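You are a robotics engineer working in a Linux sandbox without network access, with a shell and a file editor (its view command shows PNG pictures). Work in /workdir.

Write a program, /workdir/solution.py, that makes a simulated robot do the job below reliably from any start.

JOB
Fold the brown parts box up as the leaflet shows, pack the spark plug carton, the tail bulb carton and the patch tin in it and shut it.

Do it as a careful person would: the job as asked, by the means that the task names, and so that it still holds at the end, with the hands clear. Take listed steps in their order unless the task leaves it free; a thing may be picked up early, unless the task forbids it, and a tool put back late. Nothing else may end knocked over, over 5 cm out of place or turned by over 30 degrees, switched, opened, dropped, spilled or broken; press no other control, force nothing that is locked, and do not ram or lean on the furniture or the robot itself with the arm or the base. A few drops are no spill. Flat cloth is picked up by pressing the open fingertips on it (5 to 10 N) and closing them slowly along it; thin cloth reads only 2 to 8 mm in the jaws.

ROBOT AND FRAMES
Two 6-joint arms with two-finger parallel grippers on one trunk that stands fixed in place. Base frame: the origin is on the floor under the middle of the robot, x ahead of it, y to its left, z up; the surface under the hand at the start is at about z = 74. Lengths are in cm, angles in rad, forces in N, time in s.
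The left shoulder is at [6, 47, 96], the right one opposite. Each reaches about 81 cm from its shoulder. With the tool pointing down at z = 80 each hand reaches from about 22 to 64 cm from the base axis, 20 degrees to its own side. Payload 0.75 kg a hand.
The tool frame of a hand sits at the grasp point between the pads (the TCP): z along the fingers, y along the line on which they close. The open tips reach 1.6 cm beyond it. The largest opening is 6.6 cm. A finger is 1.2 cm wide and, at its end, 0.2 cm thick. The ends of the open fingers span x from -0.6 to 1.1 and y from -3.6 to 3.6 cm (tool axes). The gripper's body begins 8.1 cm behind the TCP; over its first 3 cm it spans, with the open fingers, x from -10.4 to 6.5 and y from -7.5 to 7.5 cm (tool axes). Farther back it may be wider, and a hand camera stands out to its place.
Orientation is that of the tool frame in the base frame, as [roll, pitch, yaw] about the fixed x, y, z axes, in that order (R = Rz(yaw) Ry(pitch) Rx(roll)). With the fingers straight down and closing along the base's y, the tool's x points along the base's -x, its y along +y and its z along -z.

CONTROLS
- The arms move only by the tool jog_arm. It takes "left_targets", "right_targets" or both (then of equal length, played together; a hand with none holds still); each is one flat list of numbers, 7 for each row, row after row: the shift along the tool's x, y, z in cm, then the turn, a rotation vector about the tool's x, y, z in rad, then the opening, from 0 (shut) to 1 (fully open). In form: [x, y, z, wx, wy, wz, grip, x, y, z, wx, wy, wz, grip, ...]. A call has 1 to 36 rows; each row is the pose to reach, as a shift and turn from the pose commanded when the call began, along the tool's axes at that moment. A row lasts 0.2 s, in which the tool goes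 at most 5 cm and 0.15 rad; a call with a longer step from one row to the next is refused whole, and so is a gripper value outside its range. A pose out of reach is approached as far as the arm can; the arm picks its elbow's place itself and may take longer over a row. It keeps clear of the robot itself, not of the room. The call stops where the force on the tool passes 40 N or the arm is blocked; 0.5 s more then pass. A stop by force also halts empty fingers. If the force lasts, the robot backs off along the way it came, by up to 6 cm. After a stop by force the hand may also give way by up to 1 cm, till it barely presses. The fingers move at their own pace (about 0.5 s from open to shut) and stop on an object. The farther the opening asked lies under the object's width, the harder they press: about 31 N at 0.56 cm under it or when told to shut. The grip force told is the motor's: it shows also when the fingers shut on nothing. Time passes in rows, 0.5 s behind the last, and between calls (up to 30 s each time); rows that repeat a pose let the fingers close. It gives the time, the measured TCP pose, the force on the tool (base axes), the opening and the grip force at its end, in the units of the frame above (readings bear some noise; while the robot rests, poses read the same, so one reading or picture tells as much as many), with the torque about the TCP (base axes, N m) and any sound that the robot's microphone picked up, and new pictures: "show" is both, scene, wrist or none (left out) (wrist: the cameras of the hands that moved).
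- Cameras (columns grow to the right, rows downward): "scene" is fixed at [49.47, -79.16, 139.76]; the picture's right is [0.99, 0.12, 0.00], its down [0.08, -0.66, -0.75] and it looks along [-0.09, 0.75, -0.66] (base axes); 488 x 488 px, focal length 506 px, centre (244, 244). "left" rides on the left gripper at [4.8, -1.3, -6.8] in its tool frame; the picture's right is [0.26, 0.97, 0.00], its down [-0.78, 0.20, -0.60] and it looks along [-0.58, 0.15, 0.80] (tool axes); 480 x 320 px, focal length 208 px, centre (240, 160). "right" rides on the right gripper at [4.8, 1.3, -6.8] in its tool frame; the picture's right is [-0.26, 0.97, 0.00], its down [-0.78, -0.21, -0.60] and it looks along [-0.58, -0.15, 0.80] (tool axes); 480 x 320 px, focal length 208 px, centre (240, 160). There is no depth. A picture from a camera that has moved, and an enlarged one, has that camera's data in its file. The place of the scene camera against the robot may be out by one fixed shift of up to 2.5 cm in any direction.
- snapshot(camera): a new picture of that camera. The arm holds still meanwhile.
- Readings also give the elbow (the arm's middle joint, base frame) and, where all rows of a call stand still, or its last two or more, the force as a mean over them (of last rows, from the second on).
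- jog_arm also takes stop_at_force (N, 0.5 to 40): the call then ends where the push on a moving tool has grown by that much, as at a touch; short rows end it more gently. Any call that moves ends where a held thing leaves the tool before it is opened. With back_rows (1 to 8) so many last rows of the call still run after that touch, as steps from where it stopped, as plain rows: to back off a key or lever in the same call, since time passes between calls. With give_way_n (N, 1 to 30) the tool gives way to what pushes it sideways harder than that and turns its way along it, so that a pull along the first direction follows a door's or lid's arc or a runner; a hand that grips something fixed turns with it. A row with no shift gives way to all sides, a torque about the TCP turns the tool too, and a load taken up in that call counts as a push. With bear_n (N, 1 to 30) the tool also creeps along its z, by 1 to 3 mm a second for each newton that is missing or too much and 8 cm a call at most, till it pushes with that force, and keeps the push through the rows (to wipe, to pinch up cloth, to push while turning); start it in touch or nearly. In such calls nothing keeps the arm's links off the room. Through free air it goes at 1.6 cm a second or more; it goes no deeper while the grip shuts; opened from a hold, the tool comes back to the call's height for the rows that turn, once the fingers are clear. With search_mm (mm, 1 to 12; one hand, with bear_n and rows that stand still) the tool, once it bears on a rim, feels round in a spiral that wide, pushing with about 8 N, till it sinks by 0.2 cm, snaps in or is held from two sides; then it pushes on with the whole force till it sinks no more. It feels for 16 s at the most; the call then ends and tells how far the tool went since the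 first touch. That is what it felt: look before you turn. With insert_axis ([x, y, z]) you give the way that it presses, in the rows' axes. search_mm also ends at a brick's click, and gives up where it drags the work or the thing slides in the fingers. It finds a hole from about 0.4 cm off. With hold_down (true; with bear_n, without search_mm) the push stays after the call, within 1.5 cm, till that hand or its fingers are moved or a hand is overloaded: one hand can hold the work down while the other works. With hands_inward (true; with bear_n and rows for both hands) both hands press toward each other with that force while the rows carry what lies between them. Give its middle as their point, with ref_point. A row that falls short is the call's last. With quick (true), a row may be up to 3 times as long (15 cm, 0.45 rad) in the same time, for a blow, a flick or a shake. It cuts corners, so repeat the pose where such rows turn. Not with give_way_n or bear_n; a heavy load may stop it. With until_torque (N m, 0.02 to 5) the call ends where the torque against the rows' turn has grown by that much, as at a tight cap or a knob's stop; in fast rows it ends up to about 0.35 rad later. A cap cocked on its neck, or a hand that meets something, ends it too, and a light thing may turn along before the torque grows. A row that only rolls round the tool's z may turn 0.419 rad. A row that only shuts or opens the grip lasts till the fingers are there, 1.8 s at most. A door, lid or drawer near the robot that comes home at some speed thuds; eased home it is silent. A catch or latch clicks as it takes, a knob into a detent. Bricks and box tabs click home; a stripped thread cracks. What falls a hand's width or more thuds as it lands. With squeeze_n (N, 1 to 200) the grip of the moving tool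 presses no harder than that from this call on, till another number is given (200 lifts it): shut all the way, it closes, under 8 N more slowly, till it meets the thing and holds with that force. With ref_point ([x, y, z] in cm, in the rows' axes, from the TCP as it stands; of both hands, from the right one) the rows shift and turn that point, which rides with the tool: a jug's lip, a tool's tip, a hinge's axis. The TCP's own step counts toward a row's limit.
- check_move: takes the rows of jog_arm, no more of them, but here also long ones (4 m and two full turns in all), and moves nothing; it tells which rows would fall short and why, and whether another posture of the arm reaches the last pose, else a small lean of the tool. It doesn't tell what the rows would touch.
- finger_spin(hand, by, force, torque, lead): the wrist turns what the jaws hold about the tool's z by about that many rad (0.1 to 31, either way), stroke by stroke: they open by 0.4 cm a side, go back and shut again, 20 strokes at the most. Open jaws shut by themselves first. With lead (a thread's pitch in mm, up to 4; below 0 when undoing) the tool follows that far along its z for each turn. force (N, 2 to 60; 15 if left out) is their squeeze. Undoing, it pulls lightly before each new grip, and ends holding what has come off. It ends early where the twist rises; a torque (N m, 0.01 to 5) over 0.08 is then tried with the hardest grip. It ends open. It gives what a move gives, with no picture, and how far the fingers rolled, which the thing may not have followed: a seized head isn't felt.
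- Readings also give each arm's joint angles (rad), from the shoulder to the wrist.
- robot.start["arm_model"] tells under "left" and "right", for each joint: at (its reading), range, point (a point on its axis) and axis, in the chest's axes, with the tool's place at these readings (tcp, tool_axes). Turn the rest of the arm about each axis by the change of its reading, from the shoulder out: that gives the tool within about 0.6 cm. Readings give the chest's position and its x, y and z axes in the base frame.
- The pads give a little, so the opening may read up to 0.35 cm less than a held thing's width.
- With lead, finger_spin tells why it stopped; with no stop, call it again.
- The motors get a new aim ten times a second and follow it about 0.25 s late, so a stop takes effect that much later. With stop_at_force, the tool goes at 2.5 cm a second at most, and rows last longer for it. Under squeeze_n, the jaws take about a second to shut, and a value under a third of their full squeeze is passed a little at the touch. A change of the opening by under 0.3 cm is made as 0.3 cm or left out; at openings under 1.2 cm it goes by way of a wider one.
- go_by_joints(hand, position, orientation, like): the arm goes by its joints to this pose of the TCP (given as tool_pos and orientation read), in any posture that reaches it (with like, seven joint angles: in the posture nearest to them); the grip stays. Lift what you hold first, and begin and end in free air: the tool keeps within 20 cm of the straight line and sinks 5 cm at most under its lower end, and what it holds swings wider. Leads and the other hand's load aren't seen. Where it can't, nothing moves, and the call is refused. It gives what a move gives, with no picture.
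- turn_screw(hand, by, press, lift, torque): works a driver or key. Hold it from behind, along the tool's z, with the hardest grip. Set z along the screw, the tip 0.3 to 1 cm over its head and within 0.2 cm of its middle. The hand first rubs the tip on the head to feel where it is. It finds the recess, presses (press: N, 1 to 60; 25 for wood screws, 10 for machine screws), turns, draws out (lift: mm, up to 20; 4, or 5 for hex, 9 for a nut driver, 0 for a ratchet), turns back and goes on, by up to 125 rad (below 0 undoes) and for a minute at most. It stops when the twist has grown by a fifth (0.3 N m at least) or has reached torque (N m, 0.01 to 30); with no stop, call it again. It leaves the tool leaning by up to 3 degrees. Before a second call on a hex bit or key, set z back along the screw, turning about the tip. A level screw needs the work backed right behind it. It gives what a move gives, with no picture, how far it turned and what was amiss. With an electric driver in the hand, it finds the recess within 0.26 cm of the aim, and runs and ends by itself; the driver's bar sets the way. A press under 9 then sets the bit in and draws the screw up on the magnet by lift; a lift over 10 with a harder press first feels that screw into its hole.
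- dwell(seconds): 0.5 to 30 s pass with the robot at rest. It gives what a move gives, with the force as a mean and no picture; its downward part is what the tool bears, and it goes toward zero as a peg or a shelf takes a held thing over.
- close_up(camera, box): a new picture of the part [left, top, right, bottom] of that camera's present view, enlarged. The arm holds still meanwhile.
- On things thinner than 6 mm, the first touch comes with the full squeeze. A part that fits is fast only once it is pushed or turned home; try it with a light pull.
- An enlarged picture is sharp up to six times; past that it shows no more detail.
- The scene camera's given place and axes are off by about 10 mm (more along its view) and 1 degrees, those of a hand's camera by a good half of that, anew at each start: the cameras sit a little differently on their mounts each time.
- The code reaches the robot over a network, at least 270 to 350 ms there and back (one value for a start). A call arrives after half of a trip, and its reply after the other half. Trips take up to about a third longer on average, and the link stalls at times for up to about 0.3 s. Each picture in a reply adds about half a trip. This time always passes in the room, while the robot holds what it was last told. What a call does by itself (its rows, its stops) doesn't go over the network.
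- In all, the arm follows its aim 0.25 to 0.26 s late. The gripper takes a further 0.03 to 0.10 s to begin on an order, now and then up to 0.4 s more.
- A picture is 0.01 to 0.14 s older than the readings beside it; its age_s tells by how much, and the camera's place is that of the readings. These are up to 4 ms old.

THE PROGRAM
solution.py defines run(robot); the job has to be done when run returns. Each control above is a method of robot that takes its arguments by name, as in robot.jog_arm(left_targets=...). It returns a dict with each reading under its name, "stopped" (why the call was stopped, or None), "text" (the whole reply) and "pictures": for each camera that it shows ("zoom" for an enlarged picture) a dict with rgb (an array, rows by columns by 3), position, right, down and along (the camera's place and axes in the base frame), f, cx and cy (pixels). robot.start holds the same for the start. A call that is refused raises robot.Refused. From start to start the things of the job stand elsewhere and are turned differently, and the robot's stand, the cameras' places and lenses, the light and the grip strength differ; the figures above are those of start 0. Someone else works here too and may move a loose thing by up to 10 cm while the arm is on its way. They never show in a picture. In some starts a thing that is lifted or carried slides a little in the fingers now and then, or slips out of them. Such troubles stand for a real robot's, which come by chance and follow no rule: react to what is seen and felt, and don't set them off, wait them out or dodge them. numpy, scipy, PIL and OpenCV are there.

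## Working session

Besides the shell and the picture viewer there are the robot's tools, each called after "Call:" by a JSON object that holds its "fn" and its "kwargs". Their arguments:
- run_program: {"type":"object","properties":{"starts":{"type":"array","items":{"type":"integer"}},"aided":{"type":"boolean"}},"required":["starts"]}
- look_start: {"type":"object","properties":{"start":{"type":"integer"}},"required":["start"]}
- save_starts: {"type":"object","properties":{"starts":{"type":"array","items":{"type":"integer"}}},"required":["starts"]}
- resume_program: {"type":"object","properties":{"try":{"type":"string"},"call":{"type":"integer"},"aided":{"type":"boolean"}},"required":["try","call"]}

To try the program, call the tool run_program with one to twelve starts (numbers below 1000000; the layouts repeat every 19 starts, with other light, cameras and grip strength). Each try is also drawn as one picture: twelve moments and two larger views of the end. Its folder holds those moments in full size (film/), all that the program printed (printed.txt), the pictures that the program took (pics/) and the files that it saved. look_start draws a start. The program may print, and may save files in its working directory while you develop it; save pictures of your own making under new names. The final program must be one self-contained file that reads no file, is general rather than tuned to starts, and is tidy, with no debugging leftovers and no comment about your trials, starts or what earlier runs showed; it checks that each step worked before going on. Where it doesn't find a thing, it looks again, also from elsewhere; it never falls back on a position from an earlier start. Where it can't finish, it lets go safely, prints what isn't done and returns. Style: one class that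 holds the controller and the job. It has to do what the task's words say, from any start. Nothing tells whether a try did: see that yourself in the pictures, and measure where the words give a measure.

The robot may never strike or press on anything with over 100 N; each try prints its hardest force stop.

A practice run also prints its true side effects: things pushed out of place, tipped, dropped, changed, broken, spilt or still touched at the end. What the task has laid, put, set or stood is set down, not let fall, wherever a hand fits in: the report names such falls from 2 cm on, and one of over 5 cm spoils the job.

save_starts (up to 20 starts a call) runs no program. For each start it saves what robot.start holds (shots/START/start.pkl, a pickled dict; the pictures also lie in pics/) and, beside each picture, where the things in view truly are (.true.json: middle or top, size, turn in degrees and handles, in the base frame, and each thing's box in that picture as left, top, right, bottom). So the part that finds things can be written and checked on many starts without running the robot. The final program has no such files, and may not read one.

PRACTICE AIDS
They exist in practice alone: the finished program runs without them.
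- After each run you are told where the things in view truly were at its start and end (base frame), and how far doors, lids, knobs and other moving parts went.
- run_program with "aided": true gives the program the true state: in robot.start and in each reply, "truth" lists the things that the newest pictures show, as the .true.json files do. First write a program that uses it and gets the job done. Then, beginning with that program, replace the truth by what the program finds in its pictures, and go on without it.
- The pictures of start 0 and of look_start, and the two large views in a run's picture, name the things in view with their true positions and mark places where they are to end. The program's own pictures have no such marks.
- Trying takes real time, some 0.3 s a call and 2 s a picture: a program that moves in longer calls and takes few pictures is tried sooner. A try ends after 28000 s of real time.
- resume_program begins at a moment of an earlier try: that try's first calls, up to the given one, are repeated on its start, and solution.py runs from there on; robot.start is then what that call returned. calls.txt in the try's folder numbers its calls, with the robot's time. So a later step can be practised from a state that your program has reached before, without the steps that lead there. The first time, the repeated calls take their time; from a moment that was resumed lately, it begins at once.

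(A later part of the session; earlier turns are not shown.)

```bash
cd /workdir && cat src/g_hand.py src/f_look.py; echo ------; cat dev/h.py; echo ------; cat dev/x11.py; echo -----; cat dev/x9.py dev/x10.py; cat tools/fl.sh; ls runs | tail -30
```

```text
    # ------------------------------------------------------------------------------- holding and moving

    def hold(self, arm, x, y, rot, press=10, toe=TIP, z=BOARD, width=0):
        """Presses the fingertips down on the box at a point of its frame."""
        self.travel(arm, self.way(arm, (x, y, 8), rot, width, toe=toe))
        self.move(arm, self.way(arm, (x, y, z + 1), rot, toe=toe))
        self.settle(arm)
        self.move(arm, *(self.way(arm, (x, y, z), rot, force=(0, 0, -push), toe=toe) for push in (0, press)),
                  step=.5, rest=2)

    def lift_off(self, arm, height=8):
        self.move(arm, Way(force=np.zeros(3)), Way(arm.aim.pos + height * UP))

    def let_go(self, arm, width=2.5, back=5):
        self.move(arm, Way(width=width, force=np.zeros(3)), rest=2)
        self.move(arm, Way(arm.aim.pos - back * arm.aim.rot[:, 2]))

    def withdraw(self):
        """Lets go of the box and takes both hands away from it."""
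        for arm in self.arms:
            with suppress(Miss, self.robot.Refused):
                if arm.aim.pos[2] < TABLE + 22:
                    self.let_go(arm, min(OPEN, self.opening(arm) + 1.5), 6)
            with suppress(Miss, self.robot.Refused):
                self.park(arm, 20)

    def drag_flat(self, path, press=6):
        """Draws the box, with its lid laid out flat, along a path of poses under two pressing fingertips."""
        plans = []
        for arm, y in zip(self.arms, (-1, 22)):
            x = min(range(-4, 5, 2), key=lambda x: abs(self.from_box(x, y, 0)[0] - 38))
            points = [carried(Way(self.from_box(x, y, BOARD), np.eye(3)), self.pose, pose).pos for pose in path]
            rot = self.leaning(arm, points, 0)
            self.hold(arm, x, y, rot, press, HEEL)
            plans.append([Way(end - rot @ HEEL, force=press * (TABLE_FRICTION * (end - start) / norm(end - start) - UP))
                          for start, end in zip(points, points[1:])])
        self.move_both(plans, step=5, rest=3)
        self.move_both([[Way(force=-press * UP), Way(force=np.zeros(3)), Way(arm.aim.pos + 10 * UP, width=OPEN)]
                        for arm in self.arms])

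    def drag_by_wall(self, path):
        """Draws the box along a path of poses by its locked front wall."""
        arm = self.front_arm
        self.park(self.lid_arm)
        for tilt in range(8, 49, 5):
            rot = tool_rot(self.pose[2] + 180, tilt)
            ways = [carried(self.way(arm, (0, -7.3, 3.4), rot), self.pose, pose) for pose in path]
            if all(at_ease(arm.shoulder, way.pos + up * UP, way.rot) for way in ways for up in (0, 6)):
                break
        self.travel(arm, self.way(arm, (0, -7.3, 8), rot, 4))
        self.settle(arm)
        self.move(arm, ways[0])
        self.move(arm, Way(width=0), rest=2, squeeze_n=12)
        self.move(arm, *ways[1:], step=1.5, turn=.06, rest=2)
        self.let_go(arm, 3, 7)

    def drag(self, goal):
        """Brings the box to a pose."""
        for _ in range(8):
            change = vec(*(goal - self.pose)[:2], wrapped(goal[2] - self.pose[2]))
            if norm(change[:2]) < 1.5 and abs(change[2]) < 4:
                return
            path = self.pose + np.outer(np.linspace(0, 1, 9), change)
            (self.drag_by_wall if self.locked else self.drag_flat)(path)
            self.pose = path[-1]
            self.look(self.front_arm)
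        raise Miss("the box could not be drawn into place")

    # ------------------------------------------------------------------------------ working on one crease

    def crease_plane(self, arm, name, hinge, outward, heading, tilt=8, length=0):
        """The upright plane across a panel's crease in which a hand works, leaning by the tilt towards the heading.
        The hinge and both directions are given in the box frame."""
        return Record(arm=arm, name=name, hinge=vec(*hinge, 0), outward=vec(*polar(1, outward), 0), heading=heading,
                      sense=np.sign(wrapped(outward - heading)), tilt=tilt, length=length)

    def in_plane(self, plane, toe, out, up, roll, span, press=0, push=0, width=None):
        """The way that puts a toe (INNER, OUTER or their MIDDLE) out from the crease and up from the table.
        The roll raises the outer finger; the toes lie a span apart, which is also asked of the jaws unless a width is.
        The hand presses downwards and pushes inwards."""
        return self.way(plane.arm, plane.hinge + plane.outward * out + UP * up,
                        tool_rot(self.pose[2] + plane.heading, plane.tilt, roll * plane.sense),
                        span if width is None else width, -press * UP - push * plane.outward,
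                        vec(.85 if plane.tilt > 0 else -.15, toe * plane.sense * span / 2, TIP[2]))

    def work(self, plane, toe, *rows, **options):
        self.move(plane.arm, *(self.in_plane(plane, toe, *row) for row in rows), **options)

    def toe_at(self, plane, toe):
        """Where a toe is: out from the crease and up from the table."""
        arm, now = plane.arm, self.measured(plane.arm)
        offset = self.to_box(now.pos + now.rot @ vec(arm.toe[0], toe * plane.sense * self.opening(arm) / 2, TIP[2]))
        return vec((offset - plane.hinge) @ plane.outward, offset[2] - plane.hinge[2])

    def outer_share(self, plane):
        """The part of the push on the table that the outer toe bears."""
        arm = plane.arm
        torque = vec(*self.reply[arm.name + "_ft_torque"]) * self.mirror * self.mirror[1]
        torque = 100 * torque @ self.box_rot() @ np.cross(plane.outward, UP)
        return .5 + torque / max(self.reply[arm.name + "_force"][2], 5) / max(self.opening(arm), 3)

    def straddle(self, plane, press):
        """Presses the inner toe on the board inside a crease and brings the outer finger against the panel's edge."""
        edge = polar(plane.length, self.folds[plane.name])
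        middle, roll = max(edge[0] + .4 + edge[1] / 8, OPEN + .2 - plane.length) - OPEN / 2, -deg(BOARD / OPEN)
        self.work(plane, MIDDLE, (middle, edge[1] + 1.2, roll, OPEN))
        self.settle(plane.arm)
        self.work(plane, MIDDLE, *((middle, up, roll, OPEN) for up in (1, .5, .15)), (middle, .15, roll, OPEN, press),
                  step=1.2, rest=2)
        if edge[1] < .6:
            for _ in range(5):
                share = self.outer_share(plane)
                if .15 < share < .6:
                    break
                roll += -.8 if share <= .15 else .5
                self.work(plane, MIDDLE, (middle, .15, roll, OPEN, press), rest=2)
            plane.hinge[2] += self.toe_at(plane, OUTER)[1] + .08
            self.work(plane, MIDDLE, (middle + .1, .15, roll, OPEN - .7, press), rest=3, squeeze_n=15)
        else:
            self.work(plane, INNER, (middle - OPEN / 2, BOARD, 0, OPEN - .9, press), rest=3, squeeze_n=12)
        return edge[1]

    def bend(self, plane, goal, top, squeeze, press=20):
        """Bends a panel towards the goal and returns the angle that it should have reached. The hand rolls about its
        inner toe while the outer finger takes the edge along; a panel that stands steeply enough is then pushed on
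        by closing the jaws."""
        high = self.straddle(plane, press)
        out, length = self.toe_at(plane, INNER)[0], plane.length

        def row(roll, angle, bite):
            slant = rad(angle - roll)
            span = (length * np.cos(slant) + .15 - out * np.cos(rad(roll)) if angle - roll < 90
                    else (.15 - out * np.sin(rad(angle))) / np.sin(slant))
            return out, BOARD, roll, min(OPEN, span - min(bite, 0)), press * (1 - roll / 240), 0, span - bite

        path = [(roll, roll + deg(np.arcsin(min(.9, (high - out * np.sin(rad(roll))) / length))), .8)
                for roll in np.linspace(0, top, 13)]
        if path[-1][1] > top + 55 and goal > top + 80:
            most = top + deg(np.arccos((.35 + out * np.cos(rad(top))) / length))
            path += [(top, angle, .1) for angle in np.linspace(top + 80, min(goal, most), 6)]
        path = [point for point in path if point[1] <= goal]
        self.work(plane, INNER, *(row(*point) for point in path), turn=.06, rest=22, squeeze_n=squeeze)
        press /= 2
        self.work(plane, INNER, *3 * [row(*path[-1])], *(row(roll, angle, -.5) for roll, angle, _ in path[::-1]),
                  (out, BOARD, 0, OPEN, press), (out, BOARD, 0, OPEN), (out, 1, 0, OPEN), (out, 8, 0, OPEN))
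        return path[-1][1]

    def crease(self, plane, station, least, goal, guesses=({},), top=38, squeeze=12):
        """Bends a panel again and again, with the box at a station, until it stands at the least angle by itself.
        While its edge keeps slipping off the finger, the jaws squeeze harder."""
        reached, most, slips = 0, goal + 7, 0
        for _ in range(12):
            self.drag(station)
            self.park(self.other(plane.arm))
            self.travel(plane.arm, self.in_plane(plane, MIDDLE, 2, 8, 0, OPEN), 7.5)
            if self.look(plane.arm, plane.name, guesses) > 2:
                continue
            lack = least - self.folds[plane.name]
            if lack <= (3 if reached > most - 2 else 0):
                return
            if reached > goal - 3:
                goal = min(most, goal + (lack + 1.5) / SET)
            slips = slips + 1 if reached and self.folds[plane.name] < 10 else 0
            reached = self.bend(plane, goal, top, squeeze * (1 + min(slips, 2) / 3))
        raise Miss(f"the {plane.name} does not stay up")

    def pinching(self, arm):
        return .12 < self.opening(arm) < .6
    # ------------------------------------------------------------------------------------ finding the box

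    def fit_box(self, views, pose, folds, sought=None):
        """Fits the box to views, starting from a pose and folds; the sought fold may stand at any angle."""
        cameras = [np.repeat((.04, .002) if view.arm else (.2, .001), 3) for view in views]

        def fitted(pose, folds, *reaches):
            loose = {name: 6.0 for name, panel in PANELS.items()
                     if name == sought or folds[name] > 3 or (name.endswith("ear") and folds[panel.parent] > 60)}
            return align(views, pose, folds, (vec(2, 2, 5), loose, cameras), reaches)

        fit = fitted(pose, folds, 1.4, .8, .4, .25)
        if sought:
            angles = (np.arange(0, 93, 1.5) if sought in ("front", "back", "lid")
                      else range(-36 if sought.endswith("ear") else 0, 113, 4))
            folds = max(({**fit.folds, sought: angle} for angle in angles),
                        key=lambda folds: support(views, fit.cameras, fit.pose, folds))
            fit = fitted(fit.pose, folds, .8, .4, .25)
        fit.support = support(views, fit.cameras, fit.pose, fit.folds)
        return fit

    def look(self, arm=None, sought=None, guesses=({},)):
        """Finds the box anew, with the scene camera and with a hand's camera, and tells how far it has moved.
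        The guesses are the ways in which its folds may have changed."""
        views = [self.scene_view(self.from_box(0, 5, 3))] + [self.hand_view(arm) for arm in [arm] if arm]
        guesses = [{**self.folds, **guess} for guess in guesses]
        fit = max((self.fit_box(views, self.pose, folds, sought) for folds in guesses), key=lambda fit: fit.support)
        if fit.share < .75:
            wide = views + [self.scene_view(), *(self.hand_view(other) for other in self.arms if other is not arm)]
            poses = [search(wide, self.pose, folds, 12, 30) for folds in guesses]
            views[0] = self.scene_view(vec(*poses[0][:2], TABLE + 3), 34)
            starts = [(fit.pose, fit.folds), *zip(poses, guesses)]
            fit = max((self.fit_box(views, *start, sought) for start in starts), key=lambda fit: fit.support)
        if fit.share < .5:
            raise Miss("the box is not seen")
        moved = norm(fit.pose[:2] - self.pose[:2]) + 10 * abs(rad(fit.pose[2] - self.pose[2]))
        self.pose, self.folds = fit.pose, fit.folds
        return moved

    # --------------------------------------------------------------------------------- finding the things

    def spot(self, name, view, floor=0.0, worst=.36):
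        """The pose of a thing in a view, or None."""
        misfit, place = min(fit_thing(view, THINGS[name], floor), key=lambda fit: fit[0], default=(worst, None))
        return place if misfit < worst else None

    def survey(self):
        """Views of the table, first as the arms stand and then from other places."""
        yield self.scene_view()
        for x, y, heading in ((27, 46, 0), (30, 25, 0), (38, 35, -35), (30, 30, 40)):
            for arm in self.arms:
                self.travel(arm, Way(vec(x, y * arm.side, 98), tool_rot(heading * arm.side, 5), OPEN), 20)
                yield self.hand_view(arm)
            yield self.scene_view()

    def locate(self, *names):
        """Looks for things until each of them has been seen."""
        missing = [name for name in names if self.places.get(name) is None]
        if missing:
            for view in self.survey():
                self.places.update({name: self.spot(name, view, worst=.3) for name in missing})
                missing = [name for name in missing if self.places[name] is None]
                if not missing:
                    break
            else:
                raise Miss(f"the {missing[0]} was not found")
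            for arm in self.arms:
                self.park(arm, 20)

    # --------------------------------------------------------------------------------- carrying the things

    def plan_carry(self, name, goals, most_roll):
        """The arm, the grasp and the set-down that take a thing to one of the goals (x, y, floor, heading)."""
        place = self.places[name]
        arm = self.front_arm if place[1] > 0 else self.lid_arm
        rolls = sorted(range(-most_roll, most_roll + 1, 6), key=abs)
        for roll in rolls:
            for x, y, floor, heading in goals:
                for tilt in (10, 5, 15, 0, 20, 25, -5, 30, -10):
                    for start, end in ((a, b) for a in (place[2], place[2] + 180) for b in (heading, heading + 180)):
                        ends = [Way(vec(*where, TABLE + low + GRIP_HEIGHT) - rot @ TIP, rot) for where, low, rot in (
                            (place[:2], 0, tool_rot(start, tilt, roll)), ((x, y), floor, tool_rot(end, tilt, roll)))]
                        if all(at_ease(arm.shoulder, way.pos + up * UP, way.rot) for way in ends for up in (0, 7)):
                            return Record(arm=arm, grasp=ends[0], goal=ends[1])
        return None

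    def approach(self, name, goals, most_roll):
        """Brings a hand over a thing and sees that it still lies there. Returns the plan to carry it, or None."""
        for _ in range(4):
            self.locate(name)
            expected, plan = self.places[name], self.plan_carry(name, goals, most_roll)
            if plan is None:
                return None
            arm = plan.arm
            self.park(self.other(arm))
            self.travel(arm, Way(plan.grasp.pos + 7 * UP, plan.grasp.rot, OPEN))
            self.settle(arm)
            place = self.places[name] = self.spot(name, self.hand_view(arm))
            if place is None:
                continue
            if norm(place[:2] - expected[:2]) < 2 and abs(wrapped(place[2] - expected[2], 180)) < 20:
                plan = self.plan_carry(name, goals, most_roll)
                if plan and plan.arm is arm and norm(turn_between(arm.aim.rot, plan.grasp.rot)) < .5:
                    return plan
        return None

    def carry(self, name, goals, most_roll=0, into_box=False):
        """Picks a thing up and sets it down at one of the goals. Tells whether it got there in the fingers."""
        plan = self.approach(name, goals, most_roll)
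        if plan is None:
            return False
        arm, goal, breadth = plan.arm, plan.goal, THINGS[name].size[1]

        def held():
            return abs(self.opening(arm) - breadth) < .6

        def hover(way, height):
            self.move(arm, *self.swing(arm, Way(way.pos + height * UP, way.rot), CARRY_HEIGHT + GRIP_HEIGHT))

        def set_down(way, height):
            self.move(arm, Way(way.pos + height * UP, way.rot))
            self.settle(arm)
            self.move(arm, Way(way.pos + UP), Way(way.pos - .1 * UP), step=.8, rest=2)
            if held():
                self.places[name] = vec(*(way.pos + way.rot @ TIP)[:2], bearing(way.rot[:, 1]) + 90)

        self.move(arm, Way(plan.grasp.pos + 2.6 * UP, plan.grasp.rot, min(OPEN, breadth + 2.6)))
        self.settle(arm)
        self.move(arm, plan.grasp, step=1)
        self.move(arm, Way(width=0), rest=3, squeeze_n=7)
        self.places[name], height = None, 6.7 if into_box else CARRY_HEIGHT
        try:
            if held():
                hover(goal, height)
            if held() and into_box:
                before = self.pose
                self.look(arm)
                goal = carried(goal, before, self.pose)
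            if held():
                set_down(goal, height)
        except Miss:
            hover(plan.grasp, CARRY_HEIGHT)
            set_down(plan.grasp, CARRY_HEIGHT)
            raise
        finally:
            self.move(arm, Way(width=breadth + .9), rest=3)
            self.move(arm, Way(vec(*arm.aim.pos[:2], max(arm.aim.pos[2], TABLE + 11))), step=1.5)
        return self.places[name] is not None

    def put_aside(self, name):
        """Takes a thing to a free spot beside the place where the box is folded."""
        for _ in range(4):
            self.locate(name)
            side = np.sign(self.places[name][1])
            others = [place for other, place in self.places.items() if other != name and place is not None]
            spots = [vec(x, y * side) for y in (47, 50, 44) for x in (44, 50, 38, 54, 35)]
            goals = [(*spot, 0, 0) for spot in spots if all(norm(spot - place[:2]) > 9.5 for place in others)]
            if self.carry(name, goals, most_roll=30):
                return
            self.places[name] = None
        raise Miss(f"the {name} could not be put aside")

    def clear_table(self):
        self.locate(*THINGS)
        for name in sorted(THINGS, key=lambda name: -abs(self.places[name][1])):
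            self.locate(name)
            if -40 < self.places[name][1] < 42:
                self.put_aside(name)

------


# ======================================================================== practice harness
import pickle, os, sys, time, traceback
np.set_printoptions(precision=2, suppress=True, linewidth=220)
import types; sys.modules['solmod']=types.ModuleType('solmod'); sys.modules['solmod'].Way=Way; Way.__module__='solmod'
TNAME={'front':'front wall','top':'wall top','inner':'inner wall','back':'back wall','lid':'lid','flap':'lid flap'}
def short(n): return ''.join(w[0] for w in n.split()) if ' ' in n else n
def log(*a):
    with open('log.txt','a') as f: print(*a,file=f)
class Dev(BoxJob):
    verbose=True
    def __init__(s,robot):
        s.n=0; s.truth={}; s.note(robot.start)
        if 'scene' not in robot.start['pictures'] or 'left' not in robot.start['pictures']: robot.start['pictures']=pickle.load(open('/workdir/shots/0/start.pkl','rb'))['pictures']
        super().__init__(robot)
    def note(s,r):
        s.seen={x['name'].replace('brown parts ','').replace('box ',''):x for x in r.get('truth') or []}; s.truth.update(s.seen)
    def call(s,control,**k):
        s.n+=1; r=super().call(control,**k); s.note(r)
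        if r.get('stopped'): s.say('STOPPED',r['stopped'][:70],[r[h+'_force'] for h in('left','right')])
        for l in r['text'].split('\n'):
            if 'heard' in l or 'short' in l: s.say('NOTE',l[:120])
        return r
    def true_pose(s):
        if 'box' not in s.truth: return s.pose
        b=s.truth['box']; m=s.mirror[1]
        return vec(b['centre'][0],b['centre'][1]*m,(b['yaw'] if m>0 else 180-b['yaw'])%360)
    def tname(s,n):
        if n in TNAME: return TNAME[n]
        if ' ' not in n or 'tab' in n: return None
        h,p=n.split(' ',1); return ('right ' if (h=='near')==(s.mirror[1]>0) else 'left ')+{'wing':'lid wing'}.get(p,p)
    def true_folds(s): return {n:s.truth.get(s.tname(n),{}).get('now',0.) for n in PANELS}
    def state(s): return {k:v for k,v in s.__dict__.items() if k not in('robot','lastfit','fits')}
    def save(s,name):
        pickle.dump(s.state(),open(name+'.pkl','wb')); s.say('saved',name)
    def load(s,f):
        s.__dict__.update(pickle.load(open(f,'rb')))
        for a in s.arms: a.adrift=getattr(a,'adrift',True)
    def ang(s):
        return ' '.join(f"{short(n)}={a:.0f}"+('' if s.tname(n) in s.seen else '?') for n,a in s.true_folds().items() if abs(a)>1.5 and not(s.locked and n not in('back','lid','flap','near wing','far wing') and abs(a-90)<(12 if n in('top','inner') else 6)))
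    def diag(s):
        if 'box' not in s.seen: return s.ang()
        e=s.true_pose(); return f"{s.ang()} box({e[0]:.1f},{e[1]:.1f},{e[2]:.0f})t{s.truth['box']['tilt']}"
    def say(s,*a): log(f"{s.n:3d}",*a)
    def look(s,arm=None,sought=None,*a,**k):
        s.fits=[]; r=super().look(arm,sought,*a,**k); s.lastfit=next(f for f in s.fits if f.pose is s.pose); t=s.true_folds(); e=s.pose-s.true_pose(); e[2]=wrapped(e[2])
        s.say('look',(sought,) if sought else (),'moved %.1f'%r,'pose',s.pose.round(1),'err',e.round(2),'share %.2f'%s.lastfit.share,[int(f.support) for f in s.fits],' '.join(f"{short(n)}={s.folds[n]:.0f}/{t[n]:.0f}" for n in PANELS if abs(s.folds[n])>3 or abs(t[n])>3)); return r
    def anchor(s,a):
        now=s.measured(a); e=(a.aim.pos-now.pos).round(1),deg(now.rot@turn_between(now.rot,a.aim.rot)).round(1); t=a.trim.copy()
        super().anchor(a); now=s.measured(a); s.say('anchor',a.name[0],'before',*e,'trim',t[:3].round(1),'after',(a.aim.pos-now.pos).round(1),'FAILED' if a.adrift else '')
    def fit_box(s,*a):
        f=super().fit_box(*a); s.fits.append(f); return f
    def force(s,a): return (vec(*s.reply[a.name+'_force'])*s.mirror@s.box_rot()).round().astype(int)
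    def work(s,plane,toe,*rows,**k):
        super().work(plane,toe,*rows,**k)
        if s.verbose: a=plane.arm; s.say('   ',a.name[0],np.array(rows[-1],float),'in',s.toe_at(plane,-1),'out',s.toe_at(plane,1),'w',s.opening(a),'sh %.1f'%s.outer_share(plane),'F',s.force(a),s.diag())
    def carry(s,name,*a,**k):
        r=super().carry(name,*a,**k); t=s.truth.get(name); s.say('carry',name,r,s.places[name],'true',t and (t['centre'],t['yaw'],t['tilt'])); return r
    def spot(s,name,view,*a,**k):
        r=super().spot(name,view,*a,**k); t=s.truth.get(name); m=s.mirror[1]
        s.say('  spot',name,view.arm and view.arm.name,r if r is None or not t else (r.round(1),(r[:2]-vec(t['centre'][0],t['centre'][1]*m)).round(2),round(wrapped(r[2]-t['yaw']*m,180))))
        return r
    def zoom(s,*p,r=20): s.scene_view(s.from_box(*(p or (0,4,4))),r)
    def steps(s,names):
        for n in names.split():
            s.say('== ',n,'t=%.0f'%s.reply['clock']); trouble=s.attempt(getattr(s,n))
            if trouble:
                s.say('FAILED',n,trouble,s.diag()); print(s.n,'FAILED',n,trouble,s.diag()); s.zoom(r=30); return False
            s.say('done',n,s.diag()); s.save(n); print(s.n,n,end='; ')
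        return True
    def withdraw(s):
        s.say('WITHDRAW',s.diag()); print(s.n,'WITHDRAW',sys.exc_info()[1],end='; '); log(''.join(l for l in traceback.format_exc().splitlines(True) if 'File' in l or l[0]!=' ')); super().withdraw()
    def finish(s):
        for arm in s.arms: s.park(arm,12)
        s.call('dwell',seconds=20); s.zoom(); s.say('END',s.diag()); print('END',s.diag())
def resumed(robot,run,name):
    d=Dev(robot); d.load(f'/workdir/runs/{run}/{name}.pkl'); return d
import glob
def auto(robot,*runs):
    for pat in runs:
        for f in sorted(glob.glob(f'/workdir/runs/{pat}/*.pkl'),reverse=True):
            r=pickle.load(open(f,'rb'))['reply']
            if r['left_joint angles']==robot.start['left_joint angles'] or (abs(r['clock']-robot.start['clock'])<3 and norm(vec(*r['left_joint angles'],*r['right_joint angles'])-vec(*robot.start['left_joint angles'],*robot.start['right_joint angles']))<.01):
                d=Dev(robot); d.load(f); print('from',f.split('runs/')[1],end='; '); d.origin=os.path.basename(f)[:-4]; return d
    raise SystemExit('no checkpoint')
------
def run(robot):
    d=resumed(robot,'116_start800','upright'); d.reply=robot.start; d.n=538; arm,holder=d.arms
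    plane=d.crease_plane(arm,"front",(-.4,-FRONT),-90,180,2)
    for r in (((-2.6,6),(.3,3.9)),((-2.6,4.6),(.3,3.1),3),((-2.6,3.6),(.3,2.5),4)):
        d.toes(plane,r,step=.5,turn=.07,rest=2)
    d.let_go(d.lid_arm,0,11); d.park(d.lid_arm)
    for r in (((-2.2,2.9),(.3,2.4),4),((-1.6,2.4),(.3,2.2),4),((-1.1,1.9),(.2,1.9),4),((-1.1,.9),(.2,.9),4)):
        d.toes(plane,r,step=.5,turn=.07,rest=2)
    d.seat_tabs(plane); d.say('clicks',d.clicks)
-----
def setup(robot,n):
    d=resumed(robot,'114_start800','fold_ears'); d.reply=robot.start; d.n=n
    for a in d.arms: a.width=d.opening(a); d.resync(a); d.aim_at_rest(a)
    return d
def run(robot):
    d=setup(robot,448); arm,holder=d.arms
    d.look(arm,'inner')
    plane=d.crease_plane(arm,"front",(-.4,-FRONT),-90,180,2)
    d.drag(MIDDLE_STATION)
    d.travel(arm,d.in_plane(plane,OUTER,13,8,-25,5),8)
    d.hold(holder,0,1,tool_rot(d.pose[2]+180,5,30),12)
    d.raise_front(plane); d.look(arm,'front'); d.save('raised')
    toes=d.toes
    def stepwise(plane,*rows,**k):
        for r in rows: toes(plane,r,**k)
    d.toes=stepwise
    d.roll_over(plane); d.seat_tabs(plane); d.say('clicks',d.clicks)
def run(robot):
    d=resumed(robot,'115_start800','raised'); d.reply=robot.start; d.n=508; arm,holder=d.arms
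    for a in d.arms: a.width=d.opening(a); d.resync(a); d.aim_at_rest(a)
    plane=d.crease_plane(arm,"front",(-.4,-FRONT),-90,180,2)
    guesses=[{"front":f,"top":t,"inner":i} for f,t,i in ((90,80,100),(55,55,35),(52,40,65),(85,75,45))]
    d.look(arm,guesses=[{},*guesses]); d.drag(MIDDLE_STATION)
    d.travel(arm,d.in_plane(plane,OUTER,13,8,-25,5),12)
    d.hold(holder,0,1,tool_rot(d.pose[2]+180,5,30),12); d.look(arm,'front'); d.save('again')
    arc=[((6,8.9),(10.1,4)),((2.9,8.9),(7,4)),((-.1,8),(4,3.1)),((-2.6,7.6),(.7,3.6))]
    d.toes(plane,arc[0]); d.settle(arm); d.toes(plane,*arc[1:],step=1,squeeze_n=30); d.save('upright')
    for r in (((-1.8,6.9),(.3,4.5)),((-.7,6.5),(.3,5.1)),((-.7,5.9),(.3,4.7),10,1),((-.7,5.7),(.3,4.5),20,2),((-1,5.5),(.3,4.2),20,3),((-1.4,5.2),(.25,3.75),18,2),((-1.9,4.5),(.2,3.1),17,1.5),((-3.5,3.4),(.4,2.4),4)):
        d.toes(plane,r,step=.4,turn=.07,rest=2)
#!/bin/bash
# fl.sh [run]: compact log of the front wall
r=${1:-$(ls /workdir/runs | tail -1)}
sed -E 's/ +/ /g; s/(nfe|nbe|ffe|fbe|ns|fs)=[-0-9\/?]+ ?//g; s/\[ /[/g; s/ \]/]/g; s/sh -?[0-9.]+ //; s/box\(.*//; s/front=/f/; s/top=/t/; s/inner=/i/; s/ [lr] \[[^]]*\]//' /workdir/runs/$r/log.txt | cut -c1-130
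108_start717
108_start718
108_start719
108_start720
108_start721
108_start722
108_start723
109_start716
110_start716
111_start716
112_start716
112_start735
112_start754
112_start773
113_start800
113_start801
113_start802
113_start803
113_start804
113_start805
113_start806
113_start807
113_start808
113_start809
113_start810
113_start811
114_start800
115_start800
116_start800
117_start800
```

```bash
cd /workdir && tools/fl.sh 117_start800; ls runs/117_start800 runs/117_start800/pics | head -50; tail -30 runs/117_start800/calls.txt; echo; tools/fl.sh 116_start800; echo; tools/fl.sh 115_start800
```

```text
539 in [-2.5 6.09] out [0.41 3.99] w 3.59 F [0 -1 -2] f81 t16 i83 
540 in [-2.69 4.73] out [0.3 3.16] w 3.38 F [1 -1 1] f82 t21 i101 
541 STOPPED stopped in row 3 (right hand): the held thing left the tool; the comma [[-1.2, 1.6, 5.5], [0.5, -0.5, 0.3]]
542 in [-2.53 3.4] out [0.22 2.35] w 2.94 F [-2 2 4] f87 t24 i117 
546 in [-2.02 2.55] out [0.38 2.07] w 2.45 F [1 -1 2] f89 t26 i126 
547 in [-1.47 1.93] out [0.36 1.75] w 1.84 F [1 0 6] f90 t32 i130 
548 in [-1.16 1.78] out [0.28 1.77] w 1.44 F [4 -3 7] f90 t42 i127 
549 in [-1. 0.94] out [0.31 0.94] w 1.31 F [4 -4 12] f91 t48 i125 
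550 in [-1.69 0.84] out [0.27 0.83] w 1.96 F [2 -2 0] f90 t37 i128 
551 in [-0.73 0.51] out [0.09 0.51] w 0.82 F [-3 3 -2] f91 t56 i123 back=-2 
552 in [-0.61 0.6] out [0.2 0.53] w 0.82 F [-3 3 -2] f90 t58 i121 back=-2 
553 in [-0.42 0.4] out [0.43 0.47] w 0.86 F [2 -3 7] f90 t59 i121 
554 in [-0.6 0.45] out [0.22 0.37] w 0.82 F [-2 3 -3] f90 t59 i121 back=-2 
555 in [-0.53 0.44] out [0.32 0.53] w 0.86 F [1 -4 7] f90 t59 i120 
556 in [-0.57 0.67] out [0.25 0.57] w 0.82 F [-3 4 -2] f90 t59 i120 
557 in [-0.44 0.42] out [0.42 0.52] w 0.87 F [2 -4 7] f90 t60 i120 
558 in [-0.51 0.53] out [0.31 0.54] w 0.82 F [-2 2 -2] f90 t59 i120 
559 in [-3.02 11.8] out [3.5 10.81] w 6.59 F [-2 2 -1] f52 t32 i78 
559 clicks 0
runs/117_start800:
calls.txt
film
film.png
log.txt
printed.txt
solution.py
530 1252.9 s jog_arm
531 1254.2 s jog_arm
532 1256.4 s jog_arm
533 1256.8 s close_up
534 1257.4 s snapshot
535 1261.5 s jog_arm
536 1262.8 s jog_arm
537 1264.0 s jog_arm
538 1267.3 s jog_arm
539 1269.3 s jog_arm
540 1271.7 s jog_arm
541 1273.3 s jog_arm
542 1274.6 s jog_arm
543 1276.5 s jog_arm
544 1278.5 s jog_arm
545 1283.1 s jog_arm
546 1284.9 s jog_arm
547 1287.2 s jog_arm
548 1288.8 s jog_arm
549 1290.6 s jog_arm
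550 1292.8 s jog_arm
551 1294.4 s jog_arm
552 1295.9 s jog_arm
553 1297.6 s jog_arm
554 1299.2 s jog_arm
555 1300.8 s jog_arm
556 1302.7 s jog_arm
557 1304.6 s jog_arm
558 1306.0 s jog_arm
559 1309.9 s jog_arm

510 look () moved 2.1 pose [37.9 -1.7 178.8] err [-0.21 -0. -0.15] share 0.97 [63, -19, 166, 167, -27] f50/52 t33/12 i58/78 
512 anchor r before [0.3 -0.4 0.3] [-0.6 -0.5 0.] trim [0.1 -0.1 0.1] after [0.3 -0.4 0.3] 
518 anchor l before [0.1 0. 0.] [0.5 -0.4 -0.] trim [0. 0. 0.1] after [0.2 0. 0.1] 
526 look () moved 0.3 pose [37.3 0. 180.1] err [-0.2 0.03 -0.91] share 0.98 [125] f49/50 t32/12 i57/77 
534 look ('front',) moved 0.3 pose [37. 0. 180.2] err [-0.36 0.01 -0.79] share 0.97 [118] f48/50 t32/12 i58/77 
534 saved again
535 in [6.13 8.79] out [10.27 3.91] w 6.4 F [0 0 2] f50 t12 i77 
538 in [-2.34 7.5] out [0.99 3.48] w 5.22 F [2 -4 0] f69 t15 i78 
538 saved upright
539 in [-1.53 6.73] out [0.62 4.29] w 3.25 F [-1 -1 -4] f78 t15 i78 
540 in [-0.57 6.43] out [0.46 4.99] w 1.77 F [0 -1 1] f81 t15 i78 
541 in [-0.78 5.61] out [0.26 4.38] w 1.61 F [0 -1 13] f84 t24 i102 
542 in [-0.9 5.44] out [0.24 4.14] w 1.73 F [-4 5 20] f85 t27 i106 
543 in [-1.37 4.95] out [0.06 3.57] w 1.99 F [-6 6 12] f85 t23 i112 
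544 in [-1.74 4.67] out [0.07 3.11] w 2.39 F [0 1 14] f84 t17 i115 
545 in [-2.17 4.01] out [0.03 2.55] w 2.64 F [-5 5 9] f86 t20 i119 
546 in [-3.57 3.2] out [0.32 2.22] w 4.01 F [2 -1 2] f84 t23 i111 

450 look ('inner',) moved 0.7 pose [37.6 0.4 179.2] err [-0.16 -0.07 -0.82] share 0.98 [169] i20/20 
452 anchor r before [-0.1 0.1 -0.1] [0.3 0.2 -0.5] trim [0.1 -0. 0.1] after [-0.1 0.1 -0.1] 
455 anchor l before [0.2 0.1 0.2] [0. -0.2 -0.1] trim [-0.3 0.2 -0.2] after [0.1 0.1 0.2] 
461 in [10.1 4.41] out [12.7 1.82] w 3.67 F [1 0 1] i20 
463 in [6.89 2.99] out [9.62 0.54] w 3.67 F [1 0 2] i20 
465 in [10.56 6.66] out [12.82 4.14] w 3.38 F [-1 0 1] f35 i21 
467 look ('front',) moved 0.1 pose [37.6 0.4 179.1] err [-0.2 -0.04 -0.94] share 0.98 [125] f35/35 i21/21 
467 saved raised
468 in [7.13 5.53] out [10.8 1.48] w 5.47 F [1 0 2] f35 i21 
470 in [5.9 6.84] out [9.56 2.77] w 5.47 F [1 -1 -2] f41 i21 
471 in [4.65 7.68] out [8.31 3.61] w 5.47 F [0 -2 -3] f51 t2 i21 
472 in [3.29 8.31] out [6.96 4.26] w 5.47 F [1 -1 -3] f60 t2 i22 
473 in [1.77 8.9] out [5.42 4.82] w 5.47 F [1 -3 1] f69 t4 i24 
474 in [0.04 8.97] out [3.7 4.9] w 5.47 F [1 -3 2] f79 t4 i26 
475 in [-1.3 8.74] out [2.36 4.67] w 5.47 F [1 -2 3] f88 t4 i26 
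476 in [-2.45 8.04] out [0.93 4.13] w 5.17 F [4 -5 3] f90 t11 i36 
477 in [-3.22 7.17] out [0.69 4.29] w 4.85 F [1 -3 3] f90 t22 i46 
478 in [-3.38 6.46] out [0.35 4.39] w 4.26 F [1 -3 5] f90 t28 i52 
479 in [-2.92 6.51] out [0.12 4.59] w 3.59 F [-3 2 3] f90 t26 i52 
480 in [-2.28 6.36] out [-0.09 4.78] w 2.7 F [-4 1 5] f90 t25 i52 
481 in [-1.68 4.84] out [0.58 3.33] w 2.72 F [-4 4 10] f85 t40 i91 
482 in [-2.04 3.4] out [0.23 1.94] w 2.7 F [-2 5 6] f88 t38 i112 
483 in [-3.61 3.16] out [0.3 2.16] w 4.03 F [3 -1 4] f85 t32 i102 
487 in [-4.33 2.78] out [0.19 2.37] w 4.54 F [2 -2 -1] f73 t22 i94 
488 in [-3.97 2.29] out [0.32 2.16] w 4.29 F [4 -4 9] f74 t10 i108 
489 in [-4.01 2.21] out [0.25 2.13] w 4.26 F [4 -4 12] f75 t10 i110 
490 in [-3.66 2.21] out [0.58 2.12] w 4.24 F [-4 5 4] f75 t10 i110 
491 in [-3.24 2.12] out [0.98 2.05] w 4.22 F [-2 5 4] f75 t10 i111 
492 in [-3.08 2.28] out [1.12 1.84] w 4.22 F [0 0 6] f75 t10 i111 
493 in [-3.08 1.75] out [1.08 2.] w 4.16 F [2 -1 18] f78 t10 i114 
494 in [-2.82 2.11] out [1.23 1.62] w 4.08 F [-3 3 2] f78 t10 i114 back=-2 
495 in [-2.51 1.3] out [1.5 1.67] w 4.03 F [1 -2 14] f81 t9 i116 
496 in [-2.36 1.49] out [1.37 1.01] w 3.76 F [-1 2 1] f81 t8 i119 back=-2 
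497 in [-1.98 0.67] out [1.4 1.04] w 3.4 F [2 -2 7] f87 t6 i128 
498 in [-1.96 1.16] out [1.37 0.71] w 3.36 F [-3 3 0] f87 t5 i128 back=-2 
499 in [-2.07 0.94] out [1.24 1.34] w 3.34 F [3 -5 10] f87 t5 i129 back=2 
500 in [-1.93 1.13] out [1.36 0.6] w 3.33 F [-3 3 0] f87 t5 i129 back=-2 
501 in [-2.08 0.99] out [1.23 1.44] w 3.34 F [2 -5 11] f88 t5 i129 back=3 
502 in [-1.87 1.19] out [1.42 0.61] w 3.34 F [-2 3 0] f88 t5 i130 back=-2 
503 in [-2.1 0.95] out [1.23 1.45] w 3.36 F [3 -6 12] f89 t3 i130 back=2 
504 in [-2.11 0.9] out [1.23 0.91] w 3.34 F [-3 3 0] f88 t4 i130 back=-2 
505 in [-2.75 0.8] out [0.58 0.8] w 3.33 F [2 -2 0] f88 t4 i130 back=-2 
506 in [-4.2 1.71] out [0.95 1.7] w 5.15 F [-1 0 -2] f56 t12 i78 
507 in [-5.13 6.13] out [1.34 5.12] w 6.54 F [-3 3 -1] f52 t12 i78 
508 in [-3.04 12.03] out [3.42 11.] w 6.54 F [-3 3 -1] f52 t12 i78 
508 clicks 0ls: cannot access 'runs/117_start800/pics': No such file or directory
```

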